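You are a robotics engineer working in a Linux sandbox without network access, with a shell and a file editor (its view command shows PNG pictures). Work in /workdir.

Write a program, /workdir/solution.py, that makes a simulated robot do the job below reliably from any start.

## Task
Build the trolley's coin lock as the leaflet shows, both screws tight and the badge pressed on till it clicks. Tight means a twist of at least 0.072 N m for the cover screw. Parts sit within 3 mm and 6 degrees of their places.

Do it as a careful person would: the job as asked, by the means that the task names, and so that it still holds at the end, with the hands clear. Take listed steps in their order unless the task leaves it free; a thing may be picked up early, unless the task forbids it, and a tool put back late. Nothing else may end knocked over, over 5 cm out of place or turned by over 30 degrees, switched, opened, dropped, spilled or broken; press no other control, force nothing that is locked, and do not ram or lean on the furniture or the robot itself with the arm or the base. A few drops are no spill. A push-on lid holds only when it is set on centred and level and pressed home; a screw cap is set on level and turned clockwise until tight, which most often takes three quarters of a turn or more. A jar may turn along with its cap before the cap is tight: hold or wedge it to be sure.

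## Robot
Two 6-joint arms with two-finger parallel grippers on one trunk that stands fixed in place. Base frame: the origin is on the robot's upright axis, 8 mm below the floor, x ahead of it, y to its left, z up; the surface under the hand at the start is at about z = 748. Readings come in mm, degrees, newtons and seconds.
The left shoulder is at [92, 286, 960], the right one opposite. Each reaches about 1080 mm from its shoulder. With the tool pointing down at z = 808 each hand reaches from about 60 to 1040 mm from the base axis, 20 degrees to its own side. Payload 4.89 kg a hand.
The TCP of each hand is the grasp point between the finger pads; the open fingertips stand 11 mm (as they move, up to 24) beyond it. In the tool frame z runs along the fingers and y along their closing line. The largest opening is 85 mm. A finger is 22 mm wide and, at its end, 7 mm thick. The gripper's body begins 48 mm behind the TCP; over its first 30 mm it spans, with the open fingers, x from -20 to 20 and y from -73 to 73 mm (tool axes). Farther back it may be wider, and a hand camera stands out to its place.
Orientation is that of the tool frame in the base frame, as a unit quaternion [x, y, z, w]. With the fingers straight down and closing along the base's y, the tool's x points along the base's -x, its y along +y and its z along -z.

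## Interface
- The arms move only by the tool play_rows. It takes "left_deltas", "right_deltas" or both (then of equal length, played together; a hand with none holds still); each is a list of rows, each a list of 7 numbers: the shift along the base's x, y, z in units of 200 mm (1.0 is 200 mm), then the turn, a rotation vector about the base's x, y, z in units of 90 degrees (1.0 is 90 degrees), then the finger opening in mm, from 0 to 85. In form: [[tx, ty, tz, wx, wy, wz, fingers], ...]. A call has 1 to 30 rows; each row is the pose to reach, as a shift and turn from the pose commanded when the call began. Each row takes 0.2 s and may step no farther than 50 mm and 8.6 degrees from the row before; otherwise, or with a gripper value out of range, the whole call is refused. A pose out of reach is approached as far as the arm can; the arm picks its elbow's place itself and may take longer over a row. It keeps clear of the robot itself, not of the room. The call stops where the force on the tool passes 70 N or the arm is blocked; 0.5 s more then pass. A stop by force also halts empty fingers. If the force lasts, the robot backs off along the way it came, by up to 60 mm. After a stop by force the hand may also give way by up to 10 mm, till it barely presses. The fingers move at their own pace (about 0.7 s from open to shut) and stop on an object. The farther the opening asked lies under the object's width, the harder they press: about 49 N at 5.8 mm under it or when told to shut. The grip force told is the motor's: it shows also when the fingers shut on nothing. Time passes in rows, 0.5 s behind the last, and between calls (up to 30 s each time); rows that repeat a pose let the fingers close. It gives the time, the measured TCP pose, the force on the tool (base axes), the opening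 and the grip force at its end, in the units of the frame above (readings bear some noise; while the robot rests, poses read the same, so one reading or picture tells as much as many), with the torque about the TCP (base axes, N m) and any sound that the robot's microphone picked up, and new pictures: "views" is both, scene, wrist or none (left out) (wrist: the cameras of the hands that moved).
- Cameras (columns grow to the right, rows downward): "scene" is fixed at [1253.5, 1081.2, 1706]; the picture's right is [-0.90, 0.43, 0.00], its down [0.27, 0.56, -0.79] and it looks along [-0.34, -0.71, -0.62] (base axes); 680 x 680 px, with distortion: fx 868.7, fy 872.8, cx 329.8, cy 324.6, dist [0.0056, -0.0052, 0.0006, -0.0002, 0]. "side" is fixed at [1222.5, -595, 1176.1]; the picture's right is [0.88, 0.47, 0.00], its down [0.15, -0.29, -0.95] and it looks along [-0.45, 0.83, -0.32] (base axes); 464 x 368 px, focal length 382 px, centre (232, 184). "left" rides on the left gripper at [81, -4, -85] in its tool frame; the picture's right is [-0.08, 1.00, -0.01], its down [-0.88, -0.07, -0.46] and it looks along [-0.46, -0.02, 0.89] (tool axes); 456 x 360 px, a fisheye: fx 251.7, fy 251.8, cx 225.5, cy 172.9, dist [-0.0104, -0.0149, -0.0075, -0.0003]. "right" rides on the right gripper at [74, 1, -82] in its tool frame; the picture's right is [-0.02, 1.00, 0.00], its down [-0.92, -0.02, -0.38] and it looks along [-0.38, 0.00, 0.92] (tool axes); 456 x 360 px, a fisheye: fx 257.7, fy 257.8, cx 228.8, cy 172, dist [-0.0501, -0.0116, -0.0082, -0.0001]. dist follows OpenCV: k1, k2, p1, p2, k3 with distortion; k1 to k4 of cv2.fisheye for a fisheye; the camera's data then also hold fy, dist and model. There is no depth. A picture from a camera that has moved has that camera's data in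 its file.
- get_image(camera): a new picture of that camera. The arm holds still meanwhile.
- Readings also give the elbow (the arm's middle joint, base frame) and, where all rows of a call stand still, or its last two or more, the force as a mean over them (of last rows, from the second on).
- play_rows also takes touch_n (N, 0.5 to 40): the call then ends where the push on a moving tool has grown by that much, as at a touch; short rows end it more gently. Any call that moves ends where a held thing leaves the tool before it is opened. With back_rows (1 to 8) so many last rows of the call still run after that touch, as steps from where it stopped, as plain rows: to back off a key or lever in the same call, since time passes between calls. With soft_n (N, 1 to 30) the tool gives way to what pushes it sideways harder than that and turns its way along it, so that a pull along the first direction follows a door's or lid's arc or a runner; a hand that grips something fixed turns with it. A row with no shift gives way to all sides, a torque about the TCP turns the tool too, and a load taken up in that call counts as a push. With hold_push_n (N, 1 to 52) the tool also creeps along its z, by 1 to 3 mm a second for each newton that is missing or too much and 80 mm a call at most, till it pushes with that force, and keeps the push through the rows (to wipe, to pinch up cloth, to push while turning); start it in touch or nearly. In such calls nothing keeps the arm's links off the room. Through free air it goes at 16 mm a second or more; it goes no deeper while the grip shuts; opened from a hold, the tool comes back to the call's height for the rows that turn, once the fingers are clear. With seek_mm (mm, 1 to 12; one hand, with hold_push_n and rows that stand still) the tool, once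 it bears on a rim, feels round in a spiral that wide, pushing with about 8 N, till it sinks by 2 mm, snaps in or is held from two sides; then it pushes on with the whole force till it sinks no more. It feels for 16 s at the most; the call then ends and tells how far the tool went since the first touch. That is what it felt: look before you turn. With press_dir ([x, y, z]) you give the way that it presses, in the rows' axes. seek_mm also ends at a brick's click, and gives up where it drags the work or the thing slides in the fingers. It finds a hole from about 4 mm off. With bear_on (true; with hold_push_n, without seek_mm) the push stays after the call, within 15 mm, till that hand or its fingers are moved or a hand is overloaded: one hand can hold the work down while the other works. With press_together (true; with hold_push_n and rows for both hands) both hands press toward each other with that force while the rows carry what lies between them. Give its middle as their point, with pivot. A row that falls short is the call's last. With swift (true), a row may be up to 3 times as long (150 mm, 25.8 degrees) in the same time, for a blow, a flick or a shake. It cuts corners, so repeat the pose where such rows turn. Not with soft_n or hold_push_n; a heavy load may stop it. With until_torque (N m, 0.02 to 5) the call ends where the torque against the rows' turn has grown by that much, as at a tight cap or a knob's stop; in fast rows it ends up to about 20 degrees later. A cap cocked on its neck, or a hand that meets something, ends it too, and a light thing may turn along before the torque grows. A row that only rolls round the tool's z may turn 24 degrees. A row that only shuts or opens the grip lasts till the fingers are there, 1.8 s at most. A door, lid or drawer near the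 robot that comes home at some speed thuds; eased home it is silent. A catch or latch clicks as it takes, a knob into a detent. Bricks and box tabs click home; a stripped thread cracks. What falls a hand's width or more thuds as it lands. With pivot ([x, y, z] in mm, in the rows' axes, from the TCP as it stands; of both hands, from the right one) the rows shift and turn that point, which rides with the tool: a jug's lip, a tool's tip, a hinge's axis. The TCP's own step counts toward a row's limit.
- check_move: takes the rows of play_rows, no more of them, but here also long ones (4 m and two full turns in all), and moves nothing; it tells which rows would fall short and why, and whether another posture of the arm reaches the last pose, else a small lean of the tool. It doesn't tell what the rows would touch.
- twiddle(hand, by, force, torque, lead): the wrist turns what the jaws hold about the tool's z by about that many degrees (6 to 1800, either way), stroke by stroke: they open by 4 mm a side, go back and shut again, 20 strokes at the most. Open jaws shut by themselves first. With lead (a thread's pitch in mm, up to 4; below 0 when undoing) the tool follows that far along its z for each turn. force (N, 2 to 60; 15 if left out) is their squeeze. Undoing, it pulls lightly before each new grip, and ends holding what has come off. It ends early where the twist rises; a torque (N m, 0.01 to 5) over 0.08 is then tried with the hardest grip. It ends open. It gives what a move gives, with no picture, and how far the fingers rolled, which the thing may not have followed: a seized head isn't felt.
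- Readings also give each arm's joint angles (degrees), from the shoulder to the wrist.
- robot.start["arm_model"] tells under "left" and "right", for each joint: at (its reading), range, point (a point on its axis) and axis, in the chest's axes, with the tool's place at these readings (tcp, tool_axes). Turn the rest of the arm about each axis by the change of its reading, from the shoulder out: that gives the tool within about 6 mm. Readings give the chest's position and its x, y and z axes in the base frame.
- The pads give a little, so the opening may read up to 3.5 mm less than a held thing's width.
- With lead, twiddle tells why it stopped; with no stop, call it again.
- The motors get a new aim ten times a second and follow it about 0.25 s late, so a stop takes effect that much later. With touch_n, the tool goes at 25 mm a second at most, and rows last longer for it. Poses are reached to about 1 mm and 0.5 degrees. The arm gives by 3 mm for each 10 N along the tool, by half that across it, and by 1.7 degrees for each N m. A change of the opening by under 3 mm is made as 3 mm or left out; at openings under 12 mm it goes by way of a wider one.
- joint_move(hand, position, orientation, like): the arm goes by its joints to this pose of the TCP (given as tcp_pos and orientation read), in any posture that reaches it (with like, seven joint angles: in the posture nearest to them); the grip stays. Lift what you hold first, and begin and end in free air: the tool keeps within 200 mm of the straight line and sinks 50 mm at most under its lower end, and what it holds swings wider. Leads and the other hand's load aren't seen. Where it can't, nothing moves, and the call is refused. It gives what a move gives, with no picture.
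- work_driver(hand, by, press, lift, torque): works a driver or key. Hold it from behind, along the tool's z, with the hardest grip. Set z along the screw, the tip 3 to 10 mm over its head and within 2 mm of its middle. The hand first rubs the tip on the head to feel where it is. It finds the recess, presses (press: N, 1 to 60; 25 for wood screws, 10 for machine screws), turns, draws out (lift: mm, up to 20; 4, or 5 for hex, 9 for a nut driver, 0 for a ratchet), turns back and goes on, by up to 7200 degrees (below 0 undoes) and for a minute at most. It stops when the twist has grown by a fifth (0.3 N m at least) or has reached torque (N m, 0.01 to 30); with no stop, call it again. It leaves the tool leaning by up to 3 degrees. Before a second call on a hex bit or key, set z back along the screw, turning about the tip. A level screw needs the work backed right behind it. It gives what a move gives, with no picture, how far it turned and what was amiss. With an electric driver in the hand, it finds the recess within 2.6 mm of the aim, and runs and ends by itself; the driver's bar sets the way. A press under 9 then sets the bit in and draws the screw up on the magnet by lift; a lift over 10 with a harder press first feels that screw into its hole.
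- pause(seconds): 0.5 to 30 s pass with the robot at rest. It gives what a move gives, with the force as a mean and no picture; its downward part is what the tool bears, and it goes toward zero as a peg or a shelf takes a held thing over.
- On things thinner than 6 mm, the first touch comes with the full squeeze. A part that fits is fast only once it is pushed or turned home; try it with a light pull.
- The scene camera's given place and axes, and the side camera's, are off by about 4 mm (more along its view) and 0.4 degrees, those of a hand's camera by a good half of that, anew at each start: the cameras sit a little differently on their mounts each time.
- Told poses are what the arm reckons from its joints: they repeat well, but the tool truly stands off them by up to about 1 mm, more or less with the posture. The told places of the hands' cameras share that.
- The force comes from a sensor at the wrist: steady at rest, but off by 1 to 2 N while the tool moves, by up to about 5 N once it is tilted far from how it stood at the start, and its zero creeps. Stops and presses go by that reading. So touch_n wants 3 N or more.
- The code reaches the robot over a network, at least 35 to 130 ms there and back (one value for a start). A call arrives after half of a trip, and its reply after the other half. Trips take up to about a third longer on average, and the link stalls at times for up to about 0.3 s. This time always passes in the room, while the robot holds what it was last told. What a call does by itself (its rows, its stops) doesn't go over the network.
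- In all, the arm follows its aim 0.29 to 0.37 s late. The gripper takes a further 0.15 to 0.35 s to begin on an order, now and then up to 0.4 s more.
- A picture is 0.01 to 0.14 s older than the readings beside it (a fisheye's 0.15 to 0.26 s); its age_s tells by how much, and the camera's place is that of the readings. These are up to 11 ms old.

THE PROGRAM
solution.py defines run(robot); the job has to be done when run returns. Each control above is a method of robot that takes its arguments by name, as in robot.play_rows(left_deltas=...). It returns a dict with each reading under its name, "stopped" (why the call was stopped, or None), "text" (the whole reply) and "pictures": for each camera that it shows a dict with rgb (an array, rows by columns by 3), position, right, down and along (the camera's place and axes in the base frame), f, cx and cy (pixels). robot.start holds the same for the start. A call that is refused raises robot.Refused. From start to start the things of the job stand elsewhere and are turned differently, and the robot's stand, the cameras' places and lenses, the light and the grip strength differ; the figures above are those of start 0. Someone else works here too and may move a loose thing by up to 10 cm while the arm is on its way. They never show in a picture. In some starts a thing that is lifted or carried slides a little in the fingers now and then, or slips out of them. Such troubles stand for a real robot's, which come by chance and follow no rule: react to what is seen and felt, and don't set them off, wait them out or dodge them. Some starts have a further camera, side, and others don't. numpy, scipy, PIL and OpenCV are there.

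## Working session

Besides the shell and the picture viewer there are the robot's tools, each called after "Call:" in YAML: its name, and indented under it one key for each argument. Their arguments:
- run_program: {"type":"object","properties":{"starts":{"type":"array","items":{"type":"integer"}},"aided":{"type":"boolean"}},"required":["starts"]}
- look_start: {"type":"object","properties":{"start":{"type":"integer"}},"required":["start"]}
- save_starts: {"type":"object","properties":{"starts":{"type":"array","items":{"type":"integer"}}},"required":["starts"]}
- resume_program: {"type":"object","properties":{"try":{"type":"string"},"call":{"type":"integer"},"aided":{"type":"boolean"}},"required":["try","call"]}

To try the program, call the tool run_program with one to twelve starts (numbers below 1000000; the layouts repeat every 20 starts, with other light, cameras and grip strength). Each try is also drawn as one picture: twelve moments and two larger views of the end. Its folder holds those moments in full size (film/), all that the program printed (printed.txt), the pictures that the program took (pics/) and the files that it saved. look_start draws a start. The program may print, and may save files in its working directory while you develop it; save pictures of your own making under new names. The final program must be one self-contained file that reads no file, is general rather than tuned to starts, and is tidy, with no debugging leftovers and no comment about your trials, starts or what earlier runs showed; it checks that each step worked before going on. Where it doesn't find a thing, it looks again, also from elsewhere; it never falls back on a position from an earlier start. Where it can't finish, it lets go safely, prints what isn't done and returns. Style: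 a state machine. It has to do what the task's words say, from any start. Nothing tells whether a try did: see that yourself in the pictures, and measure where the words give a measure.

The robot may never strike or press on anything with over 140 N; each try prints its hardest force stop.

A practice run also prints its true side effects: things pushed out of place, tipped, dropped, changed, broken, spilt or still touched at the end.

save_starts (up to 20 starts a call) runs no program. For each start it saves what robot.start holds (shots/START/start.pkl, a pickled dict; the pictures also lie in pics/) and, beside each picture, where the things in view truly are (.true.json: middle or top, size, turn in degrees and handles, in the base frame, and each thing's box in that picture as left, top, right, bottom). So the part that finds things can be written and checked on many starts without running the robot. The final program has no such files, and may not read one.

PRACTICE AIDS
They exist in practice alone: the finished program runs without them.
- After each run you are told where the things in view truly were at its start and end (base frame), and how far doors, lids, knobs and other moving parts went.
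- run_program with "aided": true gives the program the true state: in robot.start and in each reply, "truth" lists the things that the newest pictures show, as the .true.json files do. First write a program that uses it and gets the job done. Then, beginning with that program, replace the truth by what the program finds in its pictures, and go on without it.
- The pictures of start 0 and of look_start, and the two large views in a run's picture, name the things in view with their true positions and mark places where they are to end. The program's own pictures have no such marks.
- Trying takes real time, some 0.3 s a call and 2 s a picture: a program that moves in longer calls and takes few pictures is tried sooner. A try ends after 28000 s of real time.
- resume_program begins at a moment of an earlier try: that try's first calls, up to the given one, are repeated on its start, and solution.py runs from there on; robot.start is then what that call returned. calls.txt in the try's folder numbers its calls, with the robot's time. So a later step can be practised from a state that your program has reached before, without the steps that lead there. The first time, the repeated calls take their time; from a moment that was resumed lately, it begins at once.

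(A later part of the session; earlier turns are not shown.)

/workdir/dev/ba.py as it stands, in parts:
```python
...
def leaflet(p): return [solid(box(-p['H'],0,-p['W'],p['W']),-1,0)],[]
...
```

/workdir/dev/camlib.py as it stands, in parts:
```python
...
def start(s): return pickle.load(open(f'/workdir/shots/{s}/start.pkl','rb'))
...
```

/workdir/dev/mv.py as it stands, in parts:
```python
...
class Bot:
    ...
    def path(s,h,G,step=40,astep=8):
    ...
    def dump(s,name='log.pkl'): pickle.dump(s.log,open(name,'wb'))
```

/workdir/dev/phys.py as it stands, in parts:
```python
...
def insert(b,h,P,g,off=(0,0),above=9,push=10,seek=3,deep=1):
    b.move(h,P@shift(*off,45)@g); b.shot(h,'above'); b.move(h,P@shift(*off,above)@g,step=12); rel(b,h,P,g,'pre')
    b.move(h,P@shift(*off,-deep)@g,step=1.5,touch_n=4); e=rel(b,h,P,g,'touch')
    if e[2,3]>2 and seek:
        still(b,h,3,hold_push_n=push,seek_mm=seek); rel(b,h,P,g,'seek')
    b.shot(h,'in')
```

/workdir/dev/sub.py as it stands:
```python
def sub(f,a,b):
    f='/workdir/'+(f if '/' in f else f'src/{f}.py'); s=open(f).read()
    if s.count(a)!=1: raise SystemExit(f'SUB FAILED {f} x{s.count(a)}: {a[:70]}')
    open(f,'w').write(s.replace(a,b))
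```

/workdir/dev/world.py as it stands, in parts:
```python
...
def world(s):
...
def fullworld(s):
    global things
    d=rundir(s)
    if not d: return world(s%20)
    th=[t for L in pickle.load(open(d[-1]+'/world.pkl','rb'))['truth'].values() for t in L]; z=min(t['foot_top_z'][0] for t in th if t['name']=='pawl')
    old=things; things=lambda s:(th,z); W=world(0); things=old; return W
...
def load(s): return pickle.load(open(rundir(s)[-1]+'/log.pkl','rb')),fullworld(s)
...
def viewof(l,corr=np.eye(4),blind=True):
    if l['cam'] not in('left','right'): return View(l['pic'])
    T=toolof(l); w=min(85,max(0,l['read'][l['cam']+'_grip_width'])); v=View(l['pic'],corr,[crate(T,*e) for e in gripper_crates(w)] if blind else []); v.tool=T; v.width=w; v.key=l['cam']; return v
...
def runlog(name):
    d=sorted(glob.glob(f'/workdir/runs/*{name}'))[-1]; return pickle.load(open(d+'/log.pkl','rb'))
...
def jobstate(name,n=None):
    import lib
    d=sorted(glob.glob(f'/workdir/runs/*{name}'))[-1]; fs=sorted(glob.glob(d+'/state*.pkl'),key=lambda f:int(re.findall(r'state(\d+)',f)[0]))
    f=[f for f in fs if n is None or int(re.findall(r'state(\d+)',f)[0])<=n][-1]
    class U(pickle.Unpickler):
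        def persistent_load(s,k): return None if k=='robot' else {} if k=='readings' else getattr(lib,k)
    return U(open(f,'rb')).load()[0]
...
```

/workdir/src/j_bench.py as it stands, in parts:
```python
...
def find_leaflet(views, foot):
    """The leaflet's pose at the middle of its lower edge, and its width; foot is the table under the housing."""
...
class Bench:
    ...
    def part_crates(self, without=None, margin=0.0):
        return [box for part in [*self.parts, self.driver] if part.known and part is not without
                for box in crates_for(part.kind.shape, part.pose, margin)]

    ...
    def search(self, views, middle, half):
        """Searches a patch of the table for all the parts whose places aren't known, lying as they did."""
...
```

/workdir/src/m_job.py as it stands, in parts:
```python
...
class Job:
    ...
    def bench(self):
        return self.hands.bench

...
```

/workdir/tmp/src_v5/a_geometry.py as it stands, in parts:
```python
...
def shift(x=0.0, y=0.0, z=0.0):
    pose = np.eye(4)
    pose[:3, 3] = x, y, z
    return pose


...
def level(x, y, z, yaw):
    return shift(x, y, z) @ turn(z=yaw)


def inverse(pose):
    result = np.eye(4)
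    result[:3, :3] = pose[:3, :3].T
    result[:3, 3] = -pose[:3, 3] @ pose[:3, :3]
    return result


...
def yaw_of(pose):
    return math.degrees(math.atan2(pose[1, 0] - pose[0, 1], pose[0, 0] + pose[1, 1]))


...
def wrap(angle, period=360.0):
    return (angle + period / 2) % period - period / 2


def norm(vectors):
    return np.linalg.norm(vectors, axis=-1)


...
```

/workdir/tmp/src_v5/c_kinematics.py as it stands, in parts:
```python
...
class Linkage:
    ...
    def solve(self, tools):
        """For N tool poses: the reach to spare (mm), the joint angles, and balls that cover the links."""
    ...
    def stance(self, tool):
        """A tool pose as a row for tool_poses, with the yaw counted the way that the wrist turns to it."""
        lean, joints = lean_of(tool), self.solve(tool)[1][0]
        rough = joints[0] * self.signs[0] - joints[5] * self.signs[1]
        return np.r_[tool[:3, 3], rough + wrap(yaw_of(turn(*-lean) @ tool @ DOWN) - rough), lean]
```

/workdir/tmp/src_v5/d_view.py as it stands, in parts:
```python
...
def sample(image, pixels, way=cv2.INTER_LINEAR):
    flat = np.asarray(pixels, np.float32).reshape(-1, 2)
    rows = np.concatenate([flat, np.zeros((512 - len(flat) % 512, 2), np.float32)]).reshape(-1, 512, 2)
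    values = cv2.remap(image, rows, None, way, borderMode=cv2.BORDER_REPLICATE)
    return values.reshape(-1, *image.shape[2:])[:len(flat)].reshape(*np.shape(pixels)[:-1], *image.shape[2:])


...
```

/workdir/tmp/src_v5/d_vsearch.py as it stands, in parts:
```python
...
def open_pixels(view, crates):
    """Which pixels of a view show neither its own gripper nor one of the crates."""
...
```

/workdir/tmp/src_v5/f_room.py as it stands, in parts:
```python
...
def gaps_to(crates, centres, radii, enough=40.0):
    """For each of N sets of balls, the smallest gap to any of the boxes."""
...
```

```bash
cd /workdir && cat dev/world.py | head -70; ls runs/039_start128 runs/039_start128/film | head -80 | tr '\n' ' '
```

```text
from ba import *
def things(s):
    th=truth(s); z=min(t['foot_top_z'][0] for t in th if t['name']=='pawl'); o=(s+20)%40; t2=truth(o); z2=min(t['foot_top_z'][0] for t in t2 if t['name']=='pawl')
    out=[]
    for t in th+[{**t,'centre':[*t['centre'][:2],t['centre'][2]+z-z2]} for t in t2]:
        if not any(t['name']==u['name'] and np.hypot(*(np.array(t['centre'])-u['centre'])[:2])<25 for u in out): out.append(t)
    return out,z
SH={'chain anchor':ANCHOR,'locking slide':SLIDE,'pawl':PAWL,'guide plate':PLATE,'coin drawer':DRAWER,'lock cover':COVER,'coin badge':BADGE,'pawl buffer':BUFFER,'cover screw':SCREW}
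def world(s):
    th,z=things(s); W=dict(z=z,parts=[],cartons=[])
    sc=sorted([t for t in th if t['name'] in('cover screw','pawl buffer')],key=lambda t:t['centre'][1]); d=np.array(sc[-1]['centre'])-sc[0]['centre']; yaw=np.degrees(np.arctan2(d[1],d[0]))-90
    W['strip']=level(*sc[0]['centre'][:2],z,yaw); W['housing']=W['strip']@shift(-110,-110,60)
    for t in th:
        n=t['name']; c=t['centre']
        if n in SH:
            sh=SH[n]; W['parts'].append((n,sh,level(*c[:2],z+(3 if sh in(SCREW,BUFFER) else 0),t['yaw']-90)@shift(-sh.middle[0],-sh.middle[1])))
        if n=='electric cross screwdriver': W['driver']=level(*c[:2],z,yaw)
        if n=='leaflet':
            w=max(t['size'][:2]); W['leaflet']=(level(*c[:2],z,wrap(t['yaw']-90,180))@shift(0.22*w),w); W['lt']=t
        if n=='stock carton': W['cartons'].append((level(*c[:2],z,t['yaw']),t['size']))
    return W
def crates_of(W):
    z=W['z']; C={'table':[crate(shift(z=z),(250,-1200,-100),(1500,1200,0))]}
    L,w=W['leaflet']; C['leaflet']=[crate(L@turn(y=-30),(-8,-w/2,0),(2,w/2,.73*w)),crate(L,(-.45*w,-w/2,0),(4,w/2,4))]
    D=W['driver']; C['block']=[crate(D,(-35,-53,0),(35,137,70)),crate(D,(-17,68,0),(17,102,196))]; C['driver']=[crate(D,(-22,-22,70),(22,22,226))]
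    H=W['housing']; C['rig']=[crate(H,(-62.4,-33.4,-60),(62.4,33.4,0)),crate(H,(-20,-114,-60),(20,114,-11)),crate(H,(-42,-114,-60),(42,114,-54))]
    C['strip']=[crate(W['strip'],(-15,-20,0),(15,63,17)),crate(W['strip'],(-15,63,0),(15,155,8))]
    C['cartons']=[crate(T,(-a/2,-b/2,0),(a/2,b/2,h)) for T,(a,b,h) in W['cartons']]
    for i,(n,sh,T) in enumerate(W['parts']): C[i]=[crate(T,sh.low,sh.high)]
    return C
def flat(C,without=()): return [c for k,v in C.items() if k not in without for c in v]
def links(s):
    st=start(s); return {h:Linkage(st['arm_model'][h],np.array(st['chest position'])) for h in('left','right')}
def rundir(s): return sorted(glob.glob(f'/workdir/runs/01[2-4]_start{40+s%20}'))
def fullworld(s):
    global things
    d=rundir(s)
    if not d: return world(s%20)
    th=[t for L in pickle.load(open(d[-1]+'/world.pkl','rb'))['truth'].values() for t in L]; z=min(t['foot_top_z'][0] for t in th if t['name']=='pawl')
    old=things; things=lambda s:(th,z); W=world(0); things=old; return W
class FakeArm:
    def __init__(s,h,k): s.hand,s.linkage=h,k; s.mount=shift(80,0,-85)
    def balls(s,o): return gripper_balls(o,s.mount[:3,3])
def prism_crates(sh,T,above=-1e9): return [crate(T,[*o.min(0),lo],[*o.max(0),hi]) for o,lo,hi,add in sh.prisms if add and hi>above]
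def dataset():
    for d in sorted(glob.glob('/workdir/runs/01[2-4]_start*/world.pkl'),key=lambda d:d.split('start')[1]):
        s=int(d.split('start')[1].split('/')[0]); yield s
def load(s): return pickle.load(open(rundir(s)[-1]+'/log.pkl','rb')),fullworld(s)
def toolof(l,h=None):
    r=l['read']; h=h or l['cam']; T=shift(*r[h+'_tcp_pos']); T[:3,:3]=Rotation.from_quat(r[h+'_orientation']).as_matrix(); return T
def viewof(l,corr=np.eye(4),blind=True):
    if l['cam'] not in('left','right'): return View(l['pic'])
    T=toolof(l); w=min(85,max(0,l['read'][l['cam']+'_grip_width'])); v=View(l['pic'],corr,[crate(T,*e) for e in gripper_crates(w)] if blind else []); v.tool=T; v.width=w; v.key=l['cam']; return v
def calviews(s):
    "all views of a dataset start, calibrated"
    import os
    L,W=load(s); f=f'/workdir/tmp/corr{s}.pkl'
    if not os.path.exists(f):
        C={}
        for h,k in(('left',3),('right',10)):
            c,su=camera_shift([viewof(l) for l in L[k:k+3]]); C[h]=(c@camera_turn(HOUSING,shift(1,1,-3)@W['housing'],[viewof(l,c) for l in L[k:k+7]]),su)
        pickle.dump(C,open(f,'wb'))
    C=pickle.load(open(f,'rb')); V=[]
    for l in L:
        v=viewof(l,C[l['cam']][0] if l['cam'] in C else np.eye(4)); v.tag=l['tag']; v.key=l['cam']; v.truth=l['read'].get('truth'); V.append(v)
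    return V,W,C
def runlog(name):
    d=sorted(glob.glob(f'/workdir/runs/*{name}'))[-1]; return pickle.load(open(d+'/log.pkl','rb'))
def surveyviews(name):
    "calibrated survey views of a traced run"
runs/039_start128: calls.txt film film.png fits.pkl log.pkl pics printed.txt solution.py state103.pkl state113.pkl state123.pkl state134.pkl state143.pkl state154.pkl state163.pkl state173.pkl state186.pkl state190.pkl state202.pkl state210.pkl state221.pkl state230.pkl state240.pkl state250.pkl state261.pkl state270.pkl state276.pkl state286.pkl state295.pkl state305.pkl state314.pkl state326.pkl state332.pkl state338.pkl state346.pkl state356.pkl state366.pkl state38.pkl state50.pkl state61.pkl state73.pkl state82.pkl state93.pkl trace.txt  runs/039_start128/film: 00_0s.png 01_23s.png 02_62s.png 03_119s.png 04_173s.png 05_226s.png 06_314s.png 07_391s.png 08_549s.png 09_686s.png 10_920s.png 11_978s.png 
```

```bash
cd /workdir && ls runs/039_start130/pics | grep png | tr '\n' ' '; echo; ls runs/039_start128/pics | grep png | head -26 | tr '\n' ' '; echo; head -42 runs/039_start128/calls.txt | tr '\n' ';'; cat src/d_vsearch.py
```

```text
000_left.png 000_right.png 000_scene.png 000_side.png 001_left.png 002_right.png 010_left.png 012_left.png 015_left.png 018_left.png 020_left.png 023_left.png 027_left.png 029_right.png 032_right.png 034_right.png 037_right.png 039_right.png 042_right.png 046_right.png 
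000_left.png 000_right.png 000_scene.png 000_side.png 001_left.png 002_right.png 010_left.png 012_left.png 015_left.png 018_left.png 020_left.png 023_left.png 027_left.png 029_right.png 032_right.png 034_right.png 037_right.png 039_right.png 041_right.png 046_right.png 049_left.png 055_right.png 058_right.png 071_right.png 077_right.png 079_right.png 
1 0.1 s get_image;2 0.2 s get_image;3 1.9 s play_rows;4 4.1 s play_rows;5 5.8 s play_rows;6 9.7 s play_rows;7 11.6 s play_rows;8 11.7 s get_image;9 14.0 s play_rows;10 14.1 s get_image;11 16.8 s play_rows;12 16.9 s get_image;13 22.8 s play_rows;14 22.9 s get_image;15 25.2 s play_rows;16 25.3 s get_image;17 27.8 s play_rows;18 27.9 s get_image;19 34.6 s play_rows;20 36.1 s play_rows;21 36.2 s get_image;22 38.6 s play_rows;23 38.8 s get_image;24 41.1 s play_rows;25 41.2 s get_image;26 43.9 s play_rows;27 44.0 s get_image;28 49.9 s play_rows;29 50.0 s get_image;30 52.3 s play_rows;31 52.4 s get_image;32 54.9 s play_rows;33 55.0 s get_image;34 61.7 s play_rows;35 63.3 s play_rows;36 63.4 s get_image;37 98.1 s play_rows;38 98.2 s get_image;39 104.2 s play_rows;40 111.1 s play_rows;41 112.0 s play_rows;42 112.1 s get_image;# ---------------------------------------------------------------------------
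# Searching pictures for a shape
# ---------------------------------------------------------------------------

ON_TABLE = (3, 3, 0.01, 0.01, 0.01, 5)
CUBE_RIM = np.concatenate([np.linspace(a, b, 10) for a, b in outline_edges(box(-1, 1, -1, 1), 1)])
CUBE_FACES = np.array([np.roll(CUBE_RIM * side, axis, 1) for axis in range(3) for side in (1, -1)])


def open_pixels(view, crates):
    """Which pixels of a view show neither its own gripper nor one of the crates."""
    mask = view.covers(np.indices(view.rgb.shape[1::-1]).T).astype(np.uint8, order="C")
    for into, half in [*view.blinds, *crates]:
        for face in view.project(carry(inverse(into), CUBE_FACES * half)):
            cv2.fillPoly(mask, [np.round(face).astype(np.int32)], 0)
    return cv2.erode(mask, np.ones((3, 3)))


def nearest_views(views, points, crates=(), count=3):
    """The views that show most of the points, from closest by."""
    merits = [view.sees(points, crates).mean() ** 2 / norm(view.eye - points.mean(0)) for view in views]
    return [views[i] for i in np.argsort(merits)[::-1][:count] if merits[i] > 0.55 * max(merits)]


def likeness(shape, pose, views, crates=()):
    """How well the colour at a pose goes with the shape's own, from 0 to 1."""
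    points = carry(pose, shape.core)
    colours = np.concatenate([view.colours(points[view.sees(points, crates)]) for view in views] + [np.zeros((0, 3))])
    return resemblance(shape, np.median(colours, 0)) if len(colours) else 0.0


def prominence(shape, pose, views, crates=()):
    """How clearly the shape's outline stands out from what is round it, on its faintest side, from 0 to 1."""
    contrasts, sides, weight = [], [], (10, 10, 0 if shape.vivid else 4)
    for view in views:
        eye = carry(inverse(pose), view.eye)
        index = shape.seen_from(eye)
        points = shape.as_seen(index, eye)
        out = unit(np.cross(shape.tangents[index], eye - points))
        out *= np.sign((out * shape.outward[index]).sum(1, keepdims=True))
        outer, inner = (points + pixels * norm(eye) / view.focal[0] * out for pixels in (2, -2))
        rim = ~shape.hides(outer + 2 * shape.radius * unit(outer - eye), eye) & view.sees(carry(pose, points), crates)
        outer, inner = (tones(view.colours(carry(pose, spots[rim]))) for spots in (outer, inner))
        contrasts += list(np.minimum(norm((inner - outer) * weight), 1) ** 2)
        sides += list(out[rim])
    if not sides:
        return 0.0
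    alike = np.maximum(np.inner(sides, sides), 0.01) ** 4
    return min(1.0, np.quantile(alike @ contrasts / alike.sum(1), 0.1) / 0.75)


class Sweep:
    """The level edges that some views show over a patch of the table, leaving out what the crates cover."""

    def __init__(self, views, middle, half, cell, crates=()):
        self.views, self.cell, self.crates, self.spectra = views, cell, crates, {}
        counts = [fft.next_fast_len(int(2 * h / cell)) for h in np.broadcast_to(half, 2)]
        self.grid = (np.moveaxis(np.indices(counts), 0, -1) - np.divide(counts, 2)) * cell + middle[:2]
        self.tensors = []
        for view in views:
            dx, dy = view.slopes
            tensor = np.stack([dx * dx, dx * dy, dy * dy], -1).sum(2)
            tensor /= tensor[..., :1] + tensor[..., 2:] + 50
            self.tensors.append(np.dstack([tensor, np.ones_like(dx[..., 0])]) * open_pixels(view, crates)[..., None])

    def spectrum(self, z):
        """The Fourier transform of the edges at a height, each given by twice the angle of its normal."""
        if z not in self.spectra:
            edges, weights = 0, 0.05
            for view, tensor in zip(self.views, self.tensors):
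                pixels = view.project(np.insert(self.grid, 2, z, -1)).astype(np.float32)
                (xu, yu), (xv, yv) = (np.moveaxis(slope, -1, 0) for slope in np.gradient(pixels, axis=(0, 1)))
                xx, xy, yy, shown = np.moveaxis(cv2.remap(tensor, pixels, None, cv2.INTER_LINEAR), -1, 0)
                x, y, weight = xu + 1j * xv, yu + 1j * yv, np.abs(xu * yv - xv * yu)
                doubled = xx * x * x + 2 * xy * x * y + yy * y * y
                edges, weights = edges + doubled * (weight * (xx + yy) / (np.abs(doubled) + 1e-6)), weights + weight * shown
            self.spectra[z] = fft.fft2(edges / weights)
        return self.spectra[z]

    def guesses(self, shape, rest, yaws, count):
        """Scored poses at which the shape's upper edges show; rest gives its height and the face that it lies on."""
        eyes = carry(inverse(rest), [(x, y, 5000) for x, y in [(20, 30), *disc(0, 0, 3000, 5)]])
        above, *around = [shape.seen_from(eye) for eye in eyes]
        index = np.union1d(above[shape.smooth[above]], functools.reduce(np.intersect1d, around))
        index = index[np.abs(shape.tangents[index] @ rest[2, :3]) < 0.3]
        rest = shift(*-carry(rest, shape.middle)[:2]) @ rest
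        points, tangents = carry(rest, shape.points[index]), shape.tangents[index] @ rest[:2, :3].T @ [1, 1j]
        heights = np.round(points[:, 2] / (2 * self.cell)) * 2 * self.cell
        best, best_yaw = np.zeros((2, *self.grid.shape[:2]))
        for yaw in np.arange(*yaws, min(12, 150 * self.cell / shape.radius)):
            cells, product = np.round(carry(turn(z=yaw), points)[:, :2] / self.cell).astype(int), 0
            for z in np.unique(heights):
                stamp = np.zeros(best.shape, np.complex64)
                np.add.at(stamp, tuple(cells[heights == z].T), -(tangents[heights == z] * 1j ** (yaw / 90)) ** 2)
                product = product + self.spectrum(z) * fft.fft2(stamp).conj()
            scores = fft.ifft2(product).real / len(points)
            best, best_yaw = np.maximum(best, scores), np.where(scores > best, yaw, best_yaw)
        peaks = sorted(zip(*np.nonzero((best == ndimage.maximum_filter(best, 7)) & (best > 0.1))), key=lambda at: -best[at])
        return [(level(*self.grid[at], 0, best_yaw[at]) @ rest, best[at]) for at in peaks[:count]]

    def find(self, shape, rest, yaws=(0, 360), spread=ON_TABLE, count=4):
        """Fitted poses of the shape with their merits (0 to 1), the best first."""
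        hopes, found = [], []
        for pose, score in self.guesses(shape, rest, yaws, 10 * count):
            views = nearest_views(self.views, carry(pose, shape.core), self.crates)
            hopes.append((score * likeness(shape, pose, views, self.crates), pose, views))
        for hope, pose, views in sorted(hopes, key=lambda entry: -entry[0])[:count]:
            if hope > 0.05:
                turned = [nudged(pose, (0, 0, 0, 0, 0, yaw), shape.middle) for yaw in np.arange(0, yaws[1] - yaws[0], 90)]
                pose, support = best_fit(shape, turned, views, spread, self.crates)
                if gaps_to(self.crates, carry(pose, shape.core)[None], 0)[0] > 0:
                    found.append((pose, support * likeness(shape, pose, views, self.crates)))
        return sorted(found, key=lambda entry: -entry[1])
```

```bash
cd /workdir && cat src/d_view.py; sed -n 70,120p dev/world.py
```

```text
# ---------------------------------------------------------------------------
# Pictures, and fitting a shape's edges to them
# ---------------------------------------------------------------------------

COLOUR_WHEEL = np.array([[1, 0], [-0.5, 0.866], [-0.5, -0.866]])


class View:
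    """One picture with its camera. blinds are the crates that may stand before the lens."""

    def __init__(self, picture, correction=np.eye(4), blinds=()):
        self.rgb = np.asarray(picture["rgb"], np.uint8)
        self.told = shift(*picture["position"])
        left, _, right = np.linalg.svd(np.array([picture[axis] for axis in ("right", "down", "along")], float).T)
        self.told[:3, :3] = left @ right
        self.pose = self.told @ correction
        self.focal = np.array([picture["f"], picture.get("fy", picture["f"])], float)
        self.centre = np.array([picture["cx"], picture["cy"]], float)
        self.fisheye = picture.get("model") == "fisheye"
        self.dist = np.r_[picture.get("dist", []), np.zeros(5)][:5]
        self.blinds = list(blinds)
        smooth = cv2.GaussianBlur(self.rgb.astype(np.float32), (0, 0), 0.5)
        self.slopes, self.tint_slopes = ([cv2.Scharr(np.float32(image), -1, *order) / 32 for order in ((1, 0), (0, 1))]
                                         for image in (smooth, smooth @ np.insert(2 * COLOUR_WHEEL, 2, 1 / 6, 1)))

    @property
    def eye(self):
        return self.pose[:3, 3]

    def within(self, frame):
        """The same picture, with its camera given in another frame."""
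        other = copy.copy(self)
        other.pose, other.blinds = inverse(frame) @ self.pose, [(into @ frame, half) for into, half in self.blinds]
        return other

    def project(self, points, pose=None):
        local = carry(inverse(self.pose if pose is None else pose), points)
        k = self.dist
        if self.fisheye:
            radius = np.maximum(np.hypot(local[..., 0], local[..., 1]), 1e-9)
            angle = np.minimum(np.arctan2(radius, local[..., 2]), 1.3)
            square = angle * angle
            bent = angle * (1 + square * (k[0] + square * (k[1] + square * (k[2] + square * k[3]))))
            return local[..., :2] * (bent / radius)[..., None] * self.focal + self.centre
        depth = np.maximum(local[..., 2], 1e-6)
        x, y = np.clip(local[..., 0] / depth, -1.2, 1.2), np.clip(local[..., 1] / depth, -1.2, 1.2)
        square = x * x + y * y
        gain = 1 + square * (k[0] + square * (k[1] + square * k[4]))
        bent = [x * gain + 2 * k[2] * x * y + k[3] * (square + 2 * x * x),
                y * gain + 2 * k[3] * x * y + k[2] * (square + 2 * y * y)]
        return np.stack(bent, -1) * self.focal + self.centre

    def covers(self, pixels, margin=3):
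        """Which pixels lie in the picture and, for a fisheye, in its lit circle."""
        size = np.array(self.rgb.shape[1::-1])
        inside = ((pixels > margin) & (pixels < size - 1 - margin)).all(-1)
        return inside & (norm(pixels - self.centre) < 0.51 * size[0] - margin) if self.fisheye else inside

    def sees(self, points, blinds=()):
        """Which points lie in the picture with nothing known in front of them."""
        seen = self.covers(self.project(points))
        seen[seen] = ~hidden_by([*self.blinds, *blinds], self.eye, points[seen])
        return seen

    def colours(self, points):
        return sample(self.rgb, self.project(points)).astype(np.float32)


def hidden_by(crates, eyes, points):
    """Which lines of sight pass through a crate."""
    hidden = np.zeros(np.broadcast(eyes, points).shape[:-1], bool)
    for into, half in crates:
        eye = carry(into, eyes)
        rays = carry(into, points) - eye + 1e-9
        near, far = (-half - eye) / rays, (half - eye) / rays
        hidden |= np.maximum(np.minimum(near, far).max(-1), 0) < np.minimum(np.maximum(near, far).min(-1), 1)
    return hidden


def sample(image, pixels, way=cv2.INTER_LINEAR):
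    flat = np.asarray(pixels, np.float32).reshape(-1, 2)
    rows = np.concatenate([flat, np.zeros((512 - len(flat) % 512, 2), np.float32)]).reshape(-1, 512, 2)
    values = cv2.remap(image, rows, None, way, borderMode=cv2.BORDER_REPLICATE)
    return values.reshape(-1, *image.shape[2:])[:len(flat)].reshape(*np.shape(pixels)[:-1], *image.shape[2:])


def tones(colours):
    """Colours as their tint, a point on the colour wheel, and the logarithm of their brightness."""
    brightness = colours.max(-1, keepdims=True) + 5.0
    return np.concatenate([colours @ COLOUR_WHEEL / brightness, np.log(brightness)], -1)


def resemblance(shape, colours):
    """How well colours go with a shape's own, also where a gleam or a blur pales it, from 0 to 1."""
    tints = tones(colours)[..., :2]
    depth = np.clip(tints @ shape.tint / (shape.tint @ shape.tint), 0.65, 1.2)
    return 1 / (1 + (norm(tints - depth[..., None] * shape.tint) / 0.23) ** 6)


class EdgeMatch:
    """Where a picture shows an edge next to each visible edge point of a shape."""

    def __init__(self, view, shape, pose, reach, blinds=()):
        eye = carry(inverse(pose), view.eye)
        index = shape.seen_from(eye)
        self.index = index[view.sees(carry(pose, shape.points[index]), blinds)]
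        self.view, self.points = view, shape.as_seen(self.index, eye)
        pixels = view.project(carry(pose, self.points))
        along = view.project(carry(pose, self.points + 0.1 * shape.tangents[self.index])) - pixels
        scale = view.focal[0] / norm(carry(pose, shape.middle) - view.eye)
        length = np.minimum(norm(along) / (0.1 * scale), 1.0)
        along = unit(along)
        self.normals = np.stack([-along[:, 1], along[:, 0]], 1)

        steps = np.arange(-reach - 0.5, reach + 0.6, 0.5)
        line = pixels[:, None] + steps[:, None] * self.normals[:, None]
        patch = line[None] + np.array([-1.0, 0.0, 1.0])[:, None, None, None] * along[:, None]
        slopes = view.tint_slopes if shape.rotund else view.slopes
        dx, dy = (sample(slope, patch, cv2.INTER_CUBIC).mean(0) for slope in slopes)
        across = norm(dx * self.normals[:, None, :1] + dy * self.normals[:, None, 1:])
        lengthwise = norm(dx * along[:, None, :1] + dy * along[:, None, 1:])
        inner = across[:, 1:-1]
        peaks = (inner >= across[:, :-2]) & (inner > across[:, 2:]) & (inner > 1.5 * lengthwise[:, 1:-1])
        if shape.vivid:
            peaks = peaks * self._backed(shape, pose, line[:, 1:-1])
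        appeal = peaks * inner / (inner + 12) * np.exp(-0.5 * (steps[1:-1] / (0.8 * reach)) ** 2)
        rows, best = np.arange(len(pixels)), appeal.argmax(1)
        before, top, after = (across[rows, best + k] for k in range(3))
        offset = steps[best + 1] + 0.25 * (before - after) / np.minimum(before - 2 * top + after, -1e-6)
        self.found = pixels + np.clip(offset, -reach - 1, reach + 1)[:, None] * self.normals
        self.strength = peaks[rows, best] * top**4 / (top**4 + 4.0**4)
        self.share = length * np.where(self._crowded(pixels, along), 0.25, 1.0)

    def _backed(self, shape, pose, line):
        """How far the shape's own colour shows on the inner side of each place at which an edge is sought."""
        outer, inner = (self.view.project(carry(pose, self.points + side * shape.outward[self.index])) for side in (1, -1))
        inward = np.sign(((inner - outer) * self.normals).sum(1, keepdims=True)) * self.normals
        return np.maximum(shape.printed[self.index, None], resemblance(shape, sample(self.view.rgb, line + 2 * inward[:, None])))

    def _crowded(self, pixels, along):
        """Points whose edge blurs into a neighbouring parallel one."""
        crowded = np.zeros(len(pixels), bool)
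        a, b = cKDTree(pixels).query_pairs(3.2, output_type="ndarray").T
        apart = np.abs(((pixels[a] - pixels[b]) * self.normals[a]).sum(1))
        close = (np.abs((along[a] * along[b]).sum(1)) > 0.98) & (apart > 0.5) & (apart < 2.6)
        crowded[a[close]] = crowded[b[close]] = True
        return crowded

    def errors(self, pose, camera=None):
        return ((self.view.project(carry(pose, self.points), camera) - self.found) * self.normals).sum(1)


def settle(errors_at, values, spread, weights, scale):
    """Robust least squares on pixel errors, with the values held near zero by their spread."""
    errors = errors_at(values)
    slopes = np.stack([(errors_at(values + step) - errors) / 0.01 for step in 0.01 * np.eye(len(values))], 1)
    stiffness, change = 1 / np.square(spread), np.zeros(len(values))
    for _ in range(5):
        trust = weights / (1 + ((errors + slopes @ change) / scale) ** 2) ** 2
        change = -np.linalg.solve((slopes.T * trust) @ slopes + np.diag(stiffness),
                                  slopes.T @ (trust * errors) + stiffness * values)
    return values + change


def nudged(pose, values, centre=(0, 0, 0)):
    """The pose shifted along, and turned about, the base's axes through a point of its own."""
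    about = shift(*carry(pose, centre))
    return shift(*values[:3]) @ about @ turn(*values[3:6]) @ inverse(about) @ pose


def support_of(matches, errors):
    """The share of the expected edges that the pictures show where they should be."""
    share = np.concatenate([match.share for match in matches])
    strength = np.concatenate([match.strength for match in matches])
    return float((share * strength * np.exp(-0.5 * (errors / 0.8) ** 2)).sum() / (share.sum() + 2))


def fit(shape, guess, views, spread, reaches=(4, 3, 2, 1.5), blinds=(), pivot=None):
    """Moves a guessed pose onto the edges in the views. Returns the pose and its support (0 to 1).

    spread tells how freely it shifts along the base's axes and turns about them, through its pivot or middle.
    """
    values, pose_at = np.zeros(6), functools.partial(nudged, guess, centre=shape.middle if pivot is None else pivot)

    def errors_at(trial):
        pose = pose_at(trial)
        return np.concatenate([match.errors(pose) for match in matches])

    for reach in reaches:
        matches = [EdgeMatch(view, shape, pose_at(values), reach, blinds) for view in views]
        weights = np.concatenate([match.share * match.strength for match in matches])
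        values = settle(errors_at, values, np.asarray(spread, float), weights, 0.7 * reach)
    return pose_at(values), support_of(matches, errors_at(values))


def best_fit(shape, guesses, views, spread, blinds=(), pivot=None):
    """Fits from the most promising of several guesses."""
    rough = [fit(shape, guess, views, spread, (5, 3), blinds, pivot) for guess in guesses]
    return fit(shape, max(rough, key=lambda result: result[1])[0], views, spread, blinds=blinds, pivot=pivot)
    "calibrated survey views of a traced run"
    L=runlog(name); V={}; C={}
    for h,k in(('left',2),('right',9)):
        C[h]=camera_shift([viewof(l) for l in L[k:k+3]])[0]; V[h]=[viewof(l,C[h]) for l in L[k:k+7]]
    H=find_housing(V['left']+V['right'])
    for h in V:
        C[h]=C[h]@camera_turn(HOUSING,H,V[h])
        for v in V[h]: v.pose=v.told@C[h]
    return V['left']+V['right'],H,C,L
def jobstate(name,n=None):
    import lib
    d=sorted(glob.glob(f'/workdir/runs/*{name}'))[-1]; fs=sorted(glob.glob(d+'/state*.pkl'),key=lambda f:int(re.findall(r'state(\d+)',f)[0]))
    f=[f for f in fs if n is None or int(re.findall(r'state(\d+)',f)[0])<=n][-1]
    class U(pickle.Unpickler):
        def persistent_load(s,k): return None if k=='robot' else {} if k=='readings' else getattr(lib,k)
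    return U(open(f,'rb')).load()[0]
def episodes(names):
    "per grasp: dict(kind shape name, views: first, second, reference, later load views) from traced runs"
    import lib
    for name in names:
        d=sorted(glob.glob(f'/workdir/runs/*{name}'))[-1]; L=runlog(name); FI=pickle.load(open(d+'/fits.pkl','rb')); j=jobstate(name); C={a.hand:a.correction for a in j.hands.arms}
        for f in FI:
            i=f['view']
            if f['what']=='load' and L[i-1]['tag'].split()[0] in('approach','fetch_driver'):
                vs=[viewof(l,C[l['cam']]) for l in L[i-3:i+1]]
                for v,l in zip(vs,L[i-3:i+1]): v.truth=l['read'].get('truth')
                yield dict(run=name,idx=i,shape=f['shape'],views=vs,in_hand=inverse(vs[-1].tool)@f['pose'],bench=j.bench)
```

```bash
cd /workdir && cat > tmp/ed3.py <<'E'
import sys; sys.path.insert(0,'dev')
from sub import sub
sub('d_view','''        self.slopes, self.tint_slopes = ([cv2.Scharr(np.float32(image), -1, *order) / 32 for order in ((1, 0), (0, 1))]
                                         for image in (smooth, smooth @ np.insert(2 * COLOUR_WHEEL, 2, 1 / 6, 1)))
''','''        self.slopes = [np.int16(cv2.Scharr(smooth, -1, *order)) for order in ((1, 0), (0, 1))]
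''')
sub('d_view','''        slopes = view.tint_slopes if shape.rotund else view.slopes
        dx, dy = (sample(slope, patch, cv2.INTER_CUBIC).mean(0) for slope in slopes)
''','''        channels = np.insert(2 * COLOUR_WHEEL, 2, 1 / 6, 1) if shape.rotund else np.eye(3)
        dx, dy = (sample(slope, patch, cv2.INTER_CUBIC).mean(0) @ channels / SLOPE_GAIN for slope in view.slopes)
''')
sub('d_view','[-0.5, -0.866]])\n','[-0.5, -0.866]])\nSLOPE_GAIN = 32\n')
sub('d_vsearch','dx, dy = view.slopes','dx, dy = np.float32(view.slopes) / SLOPE_GAIN')
sub('d_vsearch','''            self.tensors.append(np.dstack([tensor, np.ones_like(dx[..., 0])]) * open_pixels(view, crates)[..., None])
''','''            self.tensors.append(np.float16(np.insert(tensor, 3, 1, -1) * open_pixels(view, crates)[..., None]))
''')
sub('d_vsearch','cv2.remap(tensor, pixels','cv2.remap(np.float32(tensor), pixels')
E
python tmp/ed3.py; grep -n "slopes" src/*.py dev/*.py | cut -c1-120; python tmp/mem.py; cat dev/lib.py
```

```text
src/d_view.py:24:        self.slopes = [np.int16(cv2.Scharr(smooth, -1, *order)) for order in ((1, 0), (0, 1))]
src/d_view.py:119:        dx, dy = (sample(slope, patch, cv2.INTER_CUBIC).mean(0) @ channels / SLOPE_GAIN for slope in v
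src/d_view.py:156:    slopes = np.stack([(errors_at(values + step) - errors) / 0.01 for step in 0.01 * np.eye(len(values
src/d_view.py:159:        trust = weights / (1 + ((errors + slopes @ change) / scale) ** 2) ** 2
src/d_view.py:160:        change = -np.linalg.solve((slopes.T * trust) @ slopes + np.diag(stiffness),
src/d_view.py:161:                                  slopes.T @ (trust * errors) + stiffness * values)
src/d_vsearch.py:61:            dx, dy = np.float32(view.slopes) / SLOPE_GAIN
libs 74 74 0.5s
import 142 136 0.9s
log 142 136 0.9s
views 142 138 0.9s
shift 142 139 2.1s
housing 190 141 5.7s
find_driver 190 187 7.9s
find_leaflet 211 211 12.4s
find_carton 211 211 12.6s
find_carton 211 211 12.9s
bench 277 200 33.1s
[('lock cover', True, array([685.1, 368.9, 759.8])), ('coin drawer', True, array([826.6,  50.2, 753.6])), ('coin badge', True, array([788.1, -34.3, 751.8])), ('guide plate', True, array([943.5,  16.5, 751. ])), ('chain anchor', True, array([920.7, -61.6, 753.8])), ('locking slide', False, array([760.2, 200.8, 813.8])), ('pawl', True, array([743.8,  52.8, 751.5])), ('pawl', True, array([878.8, 117.2, 751.5]))]
import contextlib, copy, functools, itertools, math, time, re, glob, numpy as np, cv2
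from scipy.spatial.transform import Rotation
from scipy import ndimage, fft
from scipy.spatial import cKDTree, ConvexHull
from scipy.sparse.csgraph import dijkstra
from dataclasses import dataclass, field, replace
for _f in sorted(glob.glob('/workdir/src/[a-y]_*.py')):
    exec(compile(open(_f).read(),_f,'exec'))
```

```bash
cd /workdir
cat > tmp/ua.py <<'E'
import sys; sys.path.insert(0,'/workdir/dev')
from world import *
np.set_printoptions(suppress=True,precision=1,linewidth=200)
j=jobstate('039_start128',173); B=j.bench; w=j.way; T=w.start@w.grasp; k=w.arm.linkage
print(k.stance(T),k.base,k.offsets)
W=fullworld(128); print(W['lt'],W['z'],B.table); print(inverse(B.leaflet[0])[:3,3],B.leaflet[1],yaw_of(inverse(B.leaflet[0])@inverse(LEAFLET_SLOPE)))
for dz in(0,20,42):
    sp,jo,c,r=k.solve(shift(z=dz)@T); print(dz,sp,jo)
    for n,cr in dict(leaf=[B.leaflet],furn=B.furniture,drv=B.part_crates(),cart=B.cartons).items():
        g=np.array([gaps_to(cr,c[:,i:i+1],r[i:i+1],200.)[0] for i in range(len(r))]); print('  ',n,g[:12].min().round(1),g[:12].argmin(),c[0,g[:12].argmin()],g.min().round(1),g.argmin())
L=runlog('039_start128')
for l in L:
    if 160<l['call']<190: print(l['call'],l['read']['left_joint angles'],l['read']['left_elbow'],[(t['name'][:8],t['centre'],t.get('yaw'),t.get('tilt')) for t in l['read']['truth'] if t['name'] in('leaflet','electric cross screwdriver','cross screwdriver')])
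print([ (t['centre'],t['size'],t['yaw']) for l in L for t in l['read']['truth'] if t['name']=='leaflet'][::12])
E
python tmp/ua.py; grep -n -B6 -A3 "leant on" runs/037_start117/trace.txt | cut -c1-150 | head -30;  grep -n -B4 -A3 "leant on" runs/037_start118/trace.txt | cut -c1-150| head -20
```

```text
439-  rummage [359, 360, 361] 0.66@[724  79 760]/178 0.60@[724  79 760]/178 0.31@[724  79 763]/1 true(-0.3,0.2,1.9)y7t178
440-  rummage [362, 363, 364] 
441-  rummage [365, 366, 367] 
442-  rummage [368, 369, 370] 
443-  rummage [371, 372, 373] 0.02@[ 784 -113  766]/3 0.01@[768 -91 811]/90 0.00@[795 -97 770]/171 true(-59.8,191.8,-4.3)y-4t178
444-  rummage [374, 375, 376] 
445:    > the right upper arm leant on something, up to 7 N
446-  rummage [377, 378, 379] 
447-  rummage [380, 381, 382] 
448-  rummage [383, 384, 385] 
217-@set_down cover 429
218-.  #125 load 0.69  (-0.3,-0.3,-1.0)(0.2,-4.9,-0.4) true(-0.1,-0.1,1.1)y72t176
219-.  lower (-0.3,-0.7,1.5) F (-0.5,0.3,1.3)
220-@look_again cover 435
221:    > the left upper arm leant on something, up to 14 N
222-.  miss 436 (-1.2,0.4,-1.5) (-0.3,0.8,0)
223:    > the left upper arm leant on something, up to 14 N
224-.  miss 437 (0.7,0.1,2.5) (-0.2,0.7,-0.1)
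225-@plan cover 438
226-@approach cover 438Traceback (most recent call last):
  File "/workdir/tmp/ua.py", line 4, in <module>
    j=jobstate('039_start128',173); B=j.bench; w=j.way; T=w.start@w.grasp; k=w.arm.linkage
  File "/workdir/dev/world.py", line 85, in jobstate
    return U(open(f,'rb')).load()[0]
           ~~~~~~~~~~~~~~~~~~~~^^
AttributeError: Can't get attribute 'Refused' on <module '__main__' from '/workdir/tmp/ua.py'>
```

```bash
cd /workdir && python - <<'E'
import sys; sys.path.insert(0,'dev')
from sub import sub
sub('dev/world.py',"""        def persistent_load(s,k): return None if""","""        def find_class(s,m,n): return Exception if n=='Refused' else super().find_class(m,n)
        def persistent_load(s,k): return None if""")
E
python tmp/ua.py
```

```text
[ 936.7   17.   777.7 -187.4   -1.9  -14.9] [ 60.1 420.  960.1] [-138.   -7. -134.]
{'name': 'leaflet', 'centre': [538.0, 147.0, 874.0], 'size': [402.0, 184.0, 254.0], 'yaw': 111.0, 'tilt': 0, 'foot_top_z': [748.0, 1001.0]} 747.0 747.9822855121605
[436.8 547.3 872.2] [146. 203.   5.] 14.30021050131797
0 [18.] [[  17.4   76.6   24.1  115.5   92.6 -170.3]]
   leaf 80.7 9 [ 341.7  212.6 1039.1] 20.2 15
   furn 200.0 0 [ 209.1  203.7 1009.5] 200.0 0
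   drv 200.0 0 [ 209.1  203.7 1009.5] 97.7 45
   cart 200.0 0 [ 209.1  203.7 1009.5] 200.0 0
20 [17.1] [[  17.4   75.4   23.5  113.7   92.6 -170.3]]
   leaf 83.1 9 [ 340.2  213.  1045.7] 25.3 15
   furn 200.0 0 [ 208.1  204.  1013.6] 200.0 0
   drv 200.0 0 [ 208.1  204.  1013.6] 116.4 45
   cart 200.0 0 [ 208.1  204.  1013.6] 200.0 0
42 [15.6] [[  17.4   74.4   22.4  111.6   92.6 -170.3]]
   leaf 85.6 9 [ 338.6  213.5 1051.6] 30.3 15
   furn 200.0 0 [ 207.1  204.3 1017.3] 200.0 0
   drv 200.0 0 [ 207.1  204.3 1017.3] 137.2 45
   cart 200.0 0 [ 207.1  204.3 1017.3] 200.0 0
161 [8.7, 38.7, 0.0, 77.4, 116.3, 89.6, 112.8] [322.0, 372.9, 1292.2] [('leaflet', [522.0, 129.0, 874.0], 106.0, 0), ('electric', [643.0, 499.0, 906.0], 104.0, 0)]
163 [3.1, 34.1, 0.0, 83.6, 117.8, 89.6, 107.3] [297.1, 399.9, 1311.9] [('leaflet', [522.0, 129.0, 874.0], 106.0, 0), ('electric', [643.0, 499.0, 906.0], 104.0, 0)]
166 [17.5, 65.0, 0.0, 39.3, 119.2, 92.7, -170.1] [424.9, 297.9, 1140.1] [('leaflet', [522.0, 129.0, 874.0], 106.0, 0)]
169 [17.4, 74.3, 0.0, 22.7, 111.9, 92.7, -170.2] [447.8, 291.0, 1074.9] [('leaflet', [522.0, 129.0, 874.0], 106.0, 0)]
176 [18.7, 54.4, 0.0, 56.2, 125.6, 93.0, -168.9] [384.8, 303.0, 1207.0] [('leaflet', [525.0, 130.0, 874.0], 105.0, 0)]
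178 [20.8, 63.8, 0.0, 38.3, 116.7, 93.6, -166.9] [413.9, 277.8, 1147.7] [('leaflet', [525.0, 130.0, 874.0], 105.0, 0)]
180 [13.5, 65.6, 0.0, 34.2, 114.9, 91.7, -173.8] [434.9, 323.0, 1136.0] [('leaflet', [525.0, 130.0, 874.0], 105.0, 0)]
182 [18.3, 63.8, 0.0, 37.5, 101.7, 90.1, -160.2] [420.0, 292.9, 1147.0] [('leaflet', [525.0, 130.0, 874.0], 105.0, 0)]
184 [18.7, 67.1, 0.0, 35.7, 113.1, 88.9, -159.8] [429.1, 288.0, 1125.1] [('leaflet', [525.0, 130.0, 874.0], 105.0, 0)]
186 [14.8, 61.9, 0.0, 46.2, 118.2, 88.2, -163.5] [421.0, 318.0, 1159.9] [('leaflet', [525.0, 130.0, 874.0], 105.0, 0)]
188 [7.2, 28.7, 0.0, 98.1, 136.6, 86.9, -171.0] [261.7, 387.0, 1333.0] [('leaflet', [525.0, 130.0, 874.0], 105.0, 0), ('electric', [643.0, 499.0, 906.0], 104.0, 0)]
[([538.0, 147.0, 874.0], [402.0, 184.0, 254.0], 111.0), ([522.0, 129.0, 874.0], [402.0, 184.0, 254.0], 106.0), ([522.0, 129.0, 874.0], [402.0, 184.0, 254.0], 106.0), ([525.0, 130.0, 874.0], [402.0, 184.0, 254.0], 105.0), ([525.0, 130.0, 874.0], [402.0, 184.0, 254.0], 105.0), ([525.0, 130.0, 874.0], [402.0, 184.0, 254.0], 105.0)]
```

```bash
cd /workdir && mkdir -p tmp/sur && cat > tmp/mksur.py <<'E'
import sys,os; sys.path.insert(0,'/workdir/dev')
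from world import *
for d in sorted(glob.glob('/workdir/runs/0[2-9]*_start*/log.pkl')):
    name=d.split('/')[-2]
    if os.path.exists(f'tmp/sur/{name}.pkl') or int(name[:3])<23: continue
    try:
        L=runlog(name)
        if len(L)<17 or not all(str(l['tag']).startswith('survey') for l in L[2:17]) or 'truth' not in L[5]['read']: continue
        j=jobstate(name,45); C={a.hand:a.correction for a in j.hands.arms}
    except Exception as e: print(name,repr(e)[:60]); continue
    th=[]
    for l in L[:17]:
        for t in l['read'].pop('truth',[]):
            if not any(u['name']==t['name'] and norm(np.subtract(u['centre'],t['centre']))<15 for u in th): th.append(t)
    pickle.dump((L[2:16],C,j.bench.housing,th),open(f'tmp/sur/{name}.pkl','wb'))
E
python tmp/mksur.py; ls tmp/sur | wc -l
cat > dev/sur.py <<'E'
from world import *
np.set_printoptions(suppress=True,precision=1,linewidth=200)
def names(): return sorted(f.split('/')[-1][:-4] for f in glob.glob('/workdir/tmp/sur/*.pkl'))
def sur(name):
    L,C,H,th=pickle.load(open(f'/workdir/tmp/sur/{name}.pkl','rb')); return [viewof(l,C[l['cam']]) for l in L],H,th
E
cat > tmp/lf.py <<'E'
import sys,os; sys.path.insert(0,'/workdir/dev')
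from sur import *
for n in [n for n in names() if re.search(os.environ.get('R','.'),n)][int(sys.argv[1])::2]:
    V,H,th=sur(n); t=[t for t in th if t['name']=='leaflet']
    t=t[0] if t else fullworld(int(n.split('start')[1]))['lt']; w=max(t['size'][:2]); T=level(*t['centre'][:2],H[2,3]-60,wrap(t['yaw']-90,180))@shift(0.22*w); t0=time.time()
    try: b,wd=find_leaflet(V,H@shift(z=-60))
    except Trouble as e: print(n,e); continue
    e=inverse(T)@b@inverse(LEAFLET_SLOPE); r=inverse(H)@T; bad=abs(e[0,3])>6 or abs(e[1,3])+abs(wd-w)/2>6 or abs(yaw_of(e))>1.2
    if bad or os.environ.get('V'): print(n,'BAD' if bad else '',e[:2,3],f'{yaw_of(e):.1f} w {wd-w:.0f} rel',r[:2,3],f'{yaw_of(r):.0f} {w} {time.time()-t0:.0f}s')
E
cat tmp/two.sh; V=1 sh tmp/two.sh tmp/lf.py | sort > tmp/lf.txt; grep -c . tmp/lf.txt; grep -E "BAD|found" tmp/lf.txt; grep -v BAD tmp/lf.txt | head -8
```

```text
68
export OMP_NUM_THREADS=1 OPENBLAS_NUM_THREADS=1; cd /workdir; python3 -u ${1:-tmp/t.py} 0 > tmp/o1 2>&1 & python3 -u ${1:-tmp/t.py} 1 > tmp/o2 2>&1; wait; cat tmp/o1 tmp/o2
68
027_start72 BAD [4.5 3.3] -0.0 w 6 rel [-129.  -125.5] 5 454.0 5s
027_start79 BAD [4.  2.7] 0.4 w 7 rel [-155.8 -136.4] -2 441.0 5s
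028_start72 BAD [4.7 3.7] -0.1 w 8 rel [-129.2 -125.2] 5 454.0 5s
028_start75 BAD [5.1 4.7] 0.3 w 8 rel [-104.1 -124.8] -2 454.0 5s
028_start76 BAD [3.6 2.5] 0.4 w 9 rel [-150.2 -196.6] -1 391.0 5s
028_start83 BAD [4.1 8.6] 0.0 w 19 rel [-98.8 -67.9] 9 433.0 5s
029_start72 BAD [4.7 3.6] -0.0 w 6 rel [-129.2 -125.3] 5 454.0 5s
029_start76 BAD [3.8 3.1] 0.6 w 7 rel [-150.4 -196.5] -1 391.0 5s
029_start83 BAD [4.1 8.8] 0.0 w 19 rel [-98.7 -68.2] 9 433.0 5s
029_start88 BAD [5.  4.5] 0.4 w 12 rel [-138.3   11.6] 7 402.0 5s
035_start100 BAD [4.7 3.7] -0.4 w 10 rel [-130.3 -142.5] 4 436.0 4s
035_start104 BAD [ 2.7 -2. ] -0.4 w 12 rel [-102.8 -141.3] 1 402.0 5s
035_start108 BAD [4.1 3. ] 0.4 w 10 rel [-138.4   12. ] 7 402.0 4s
035_start111 BAD [3.1 2.9] 0.0 w 9 rel [-128.   -71.8] -0 411.0 5s
036_start112 BAD [4.  2.8] -0.0 w 8 rel [-128.6 -124.6] 5 454.0 5s
037_start116 BAD [   1.5 -171.8] -1.0 w 343 rel [-150.6 -196.9] -2 391.0 5s
037_start119 BAD [4.8 2.9] 0.4 w 9 rel [-156.2 -136.6] -2 441.0 5s
037_start132 BAD [3.5 3.6] 0.0 w 10 rel [-128.7 -125.8] 5 454.0 5s
038_start127 BAD [3.6 5.5] -0.3 w 18 rel [-149.7  -64. ] -0 428.0 5s
038_start128 BAD [ 35.1 400.9] -6.8 w 0 rel [-138.7   11.6] 7 402.0 5s
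038_start133 BAD [ 3.6 -3.9] -0.5 w 8 rel [-125.3  -21.4] -3 396.0 5s
039_start123 BAD [3.4 2.8] -0.1 w 7 rel [-98.9 -67.9] 9 433.0 5s
039_start128 BAD [ 34.5 399. ] -6.9 w 4 rel [-138.8   11.8] 7 402.0 4s
039_start139 BAD [3.8 3.8] 0.3 w 11 rel [-156.  -137.2] -2 441.0 5s
023_start61  [4.8 0.7] -0.1 w 6 rel [-91.4 -72.6] -2 440.0 5s
023_start63  [4.1 0.7] -0.1 w 5 rel [-99.1 -66.8] 9 433.0 5s
023_start64  [4.4 1.9] -0.2 w 6 rel [-103.7 -141.2] 1 402.0 5s
023_start66  [4.2 2. ] 0.1 w 5 rel [-107.9 -121.5] 13 407.0 5s
027_start42  [3.1 0.3] 0.1 w 6 rel [-139.4  -77.8] -7 436.0 5s
027_start66  [4.3 1.5] -0.0 w 5 rel [-108.3 -121.1] 13 407.0 5s
028_start60  [3.7 0.2] -0.4 w 4 rel [-129.6 -142.3] 4 436.0 4s
028_start66  [4.3 2.2] 0.1 w 5 rel [-108.4 -121.6] 13 407.0 5s
```

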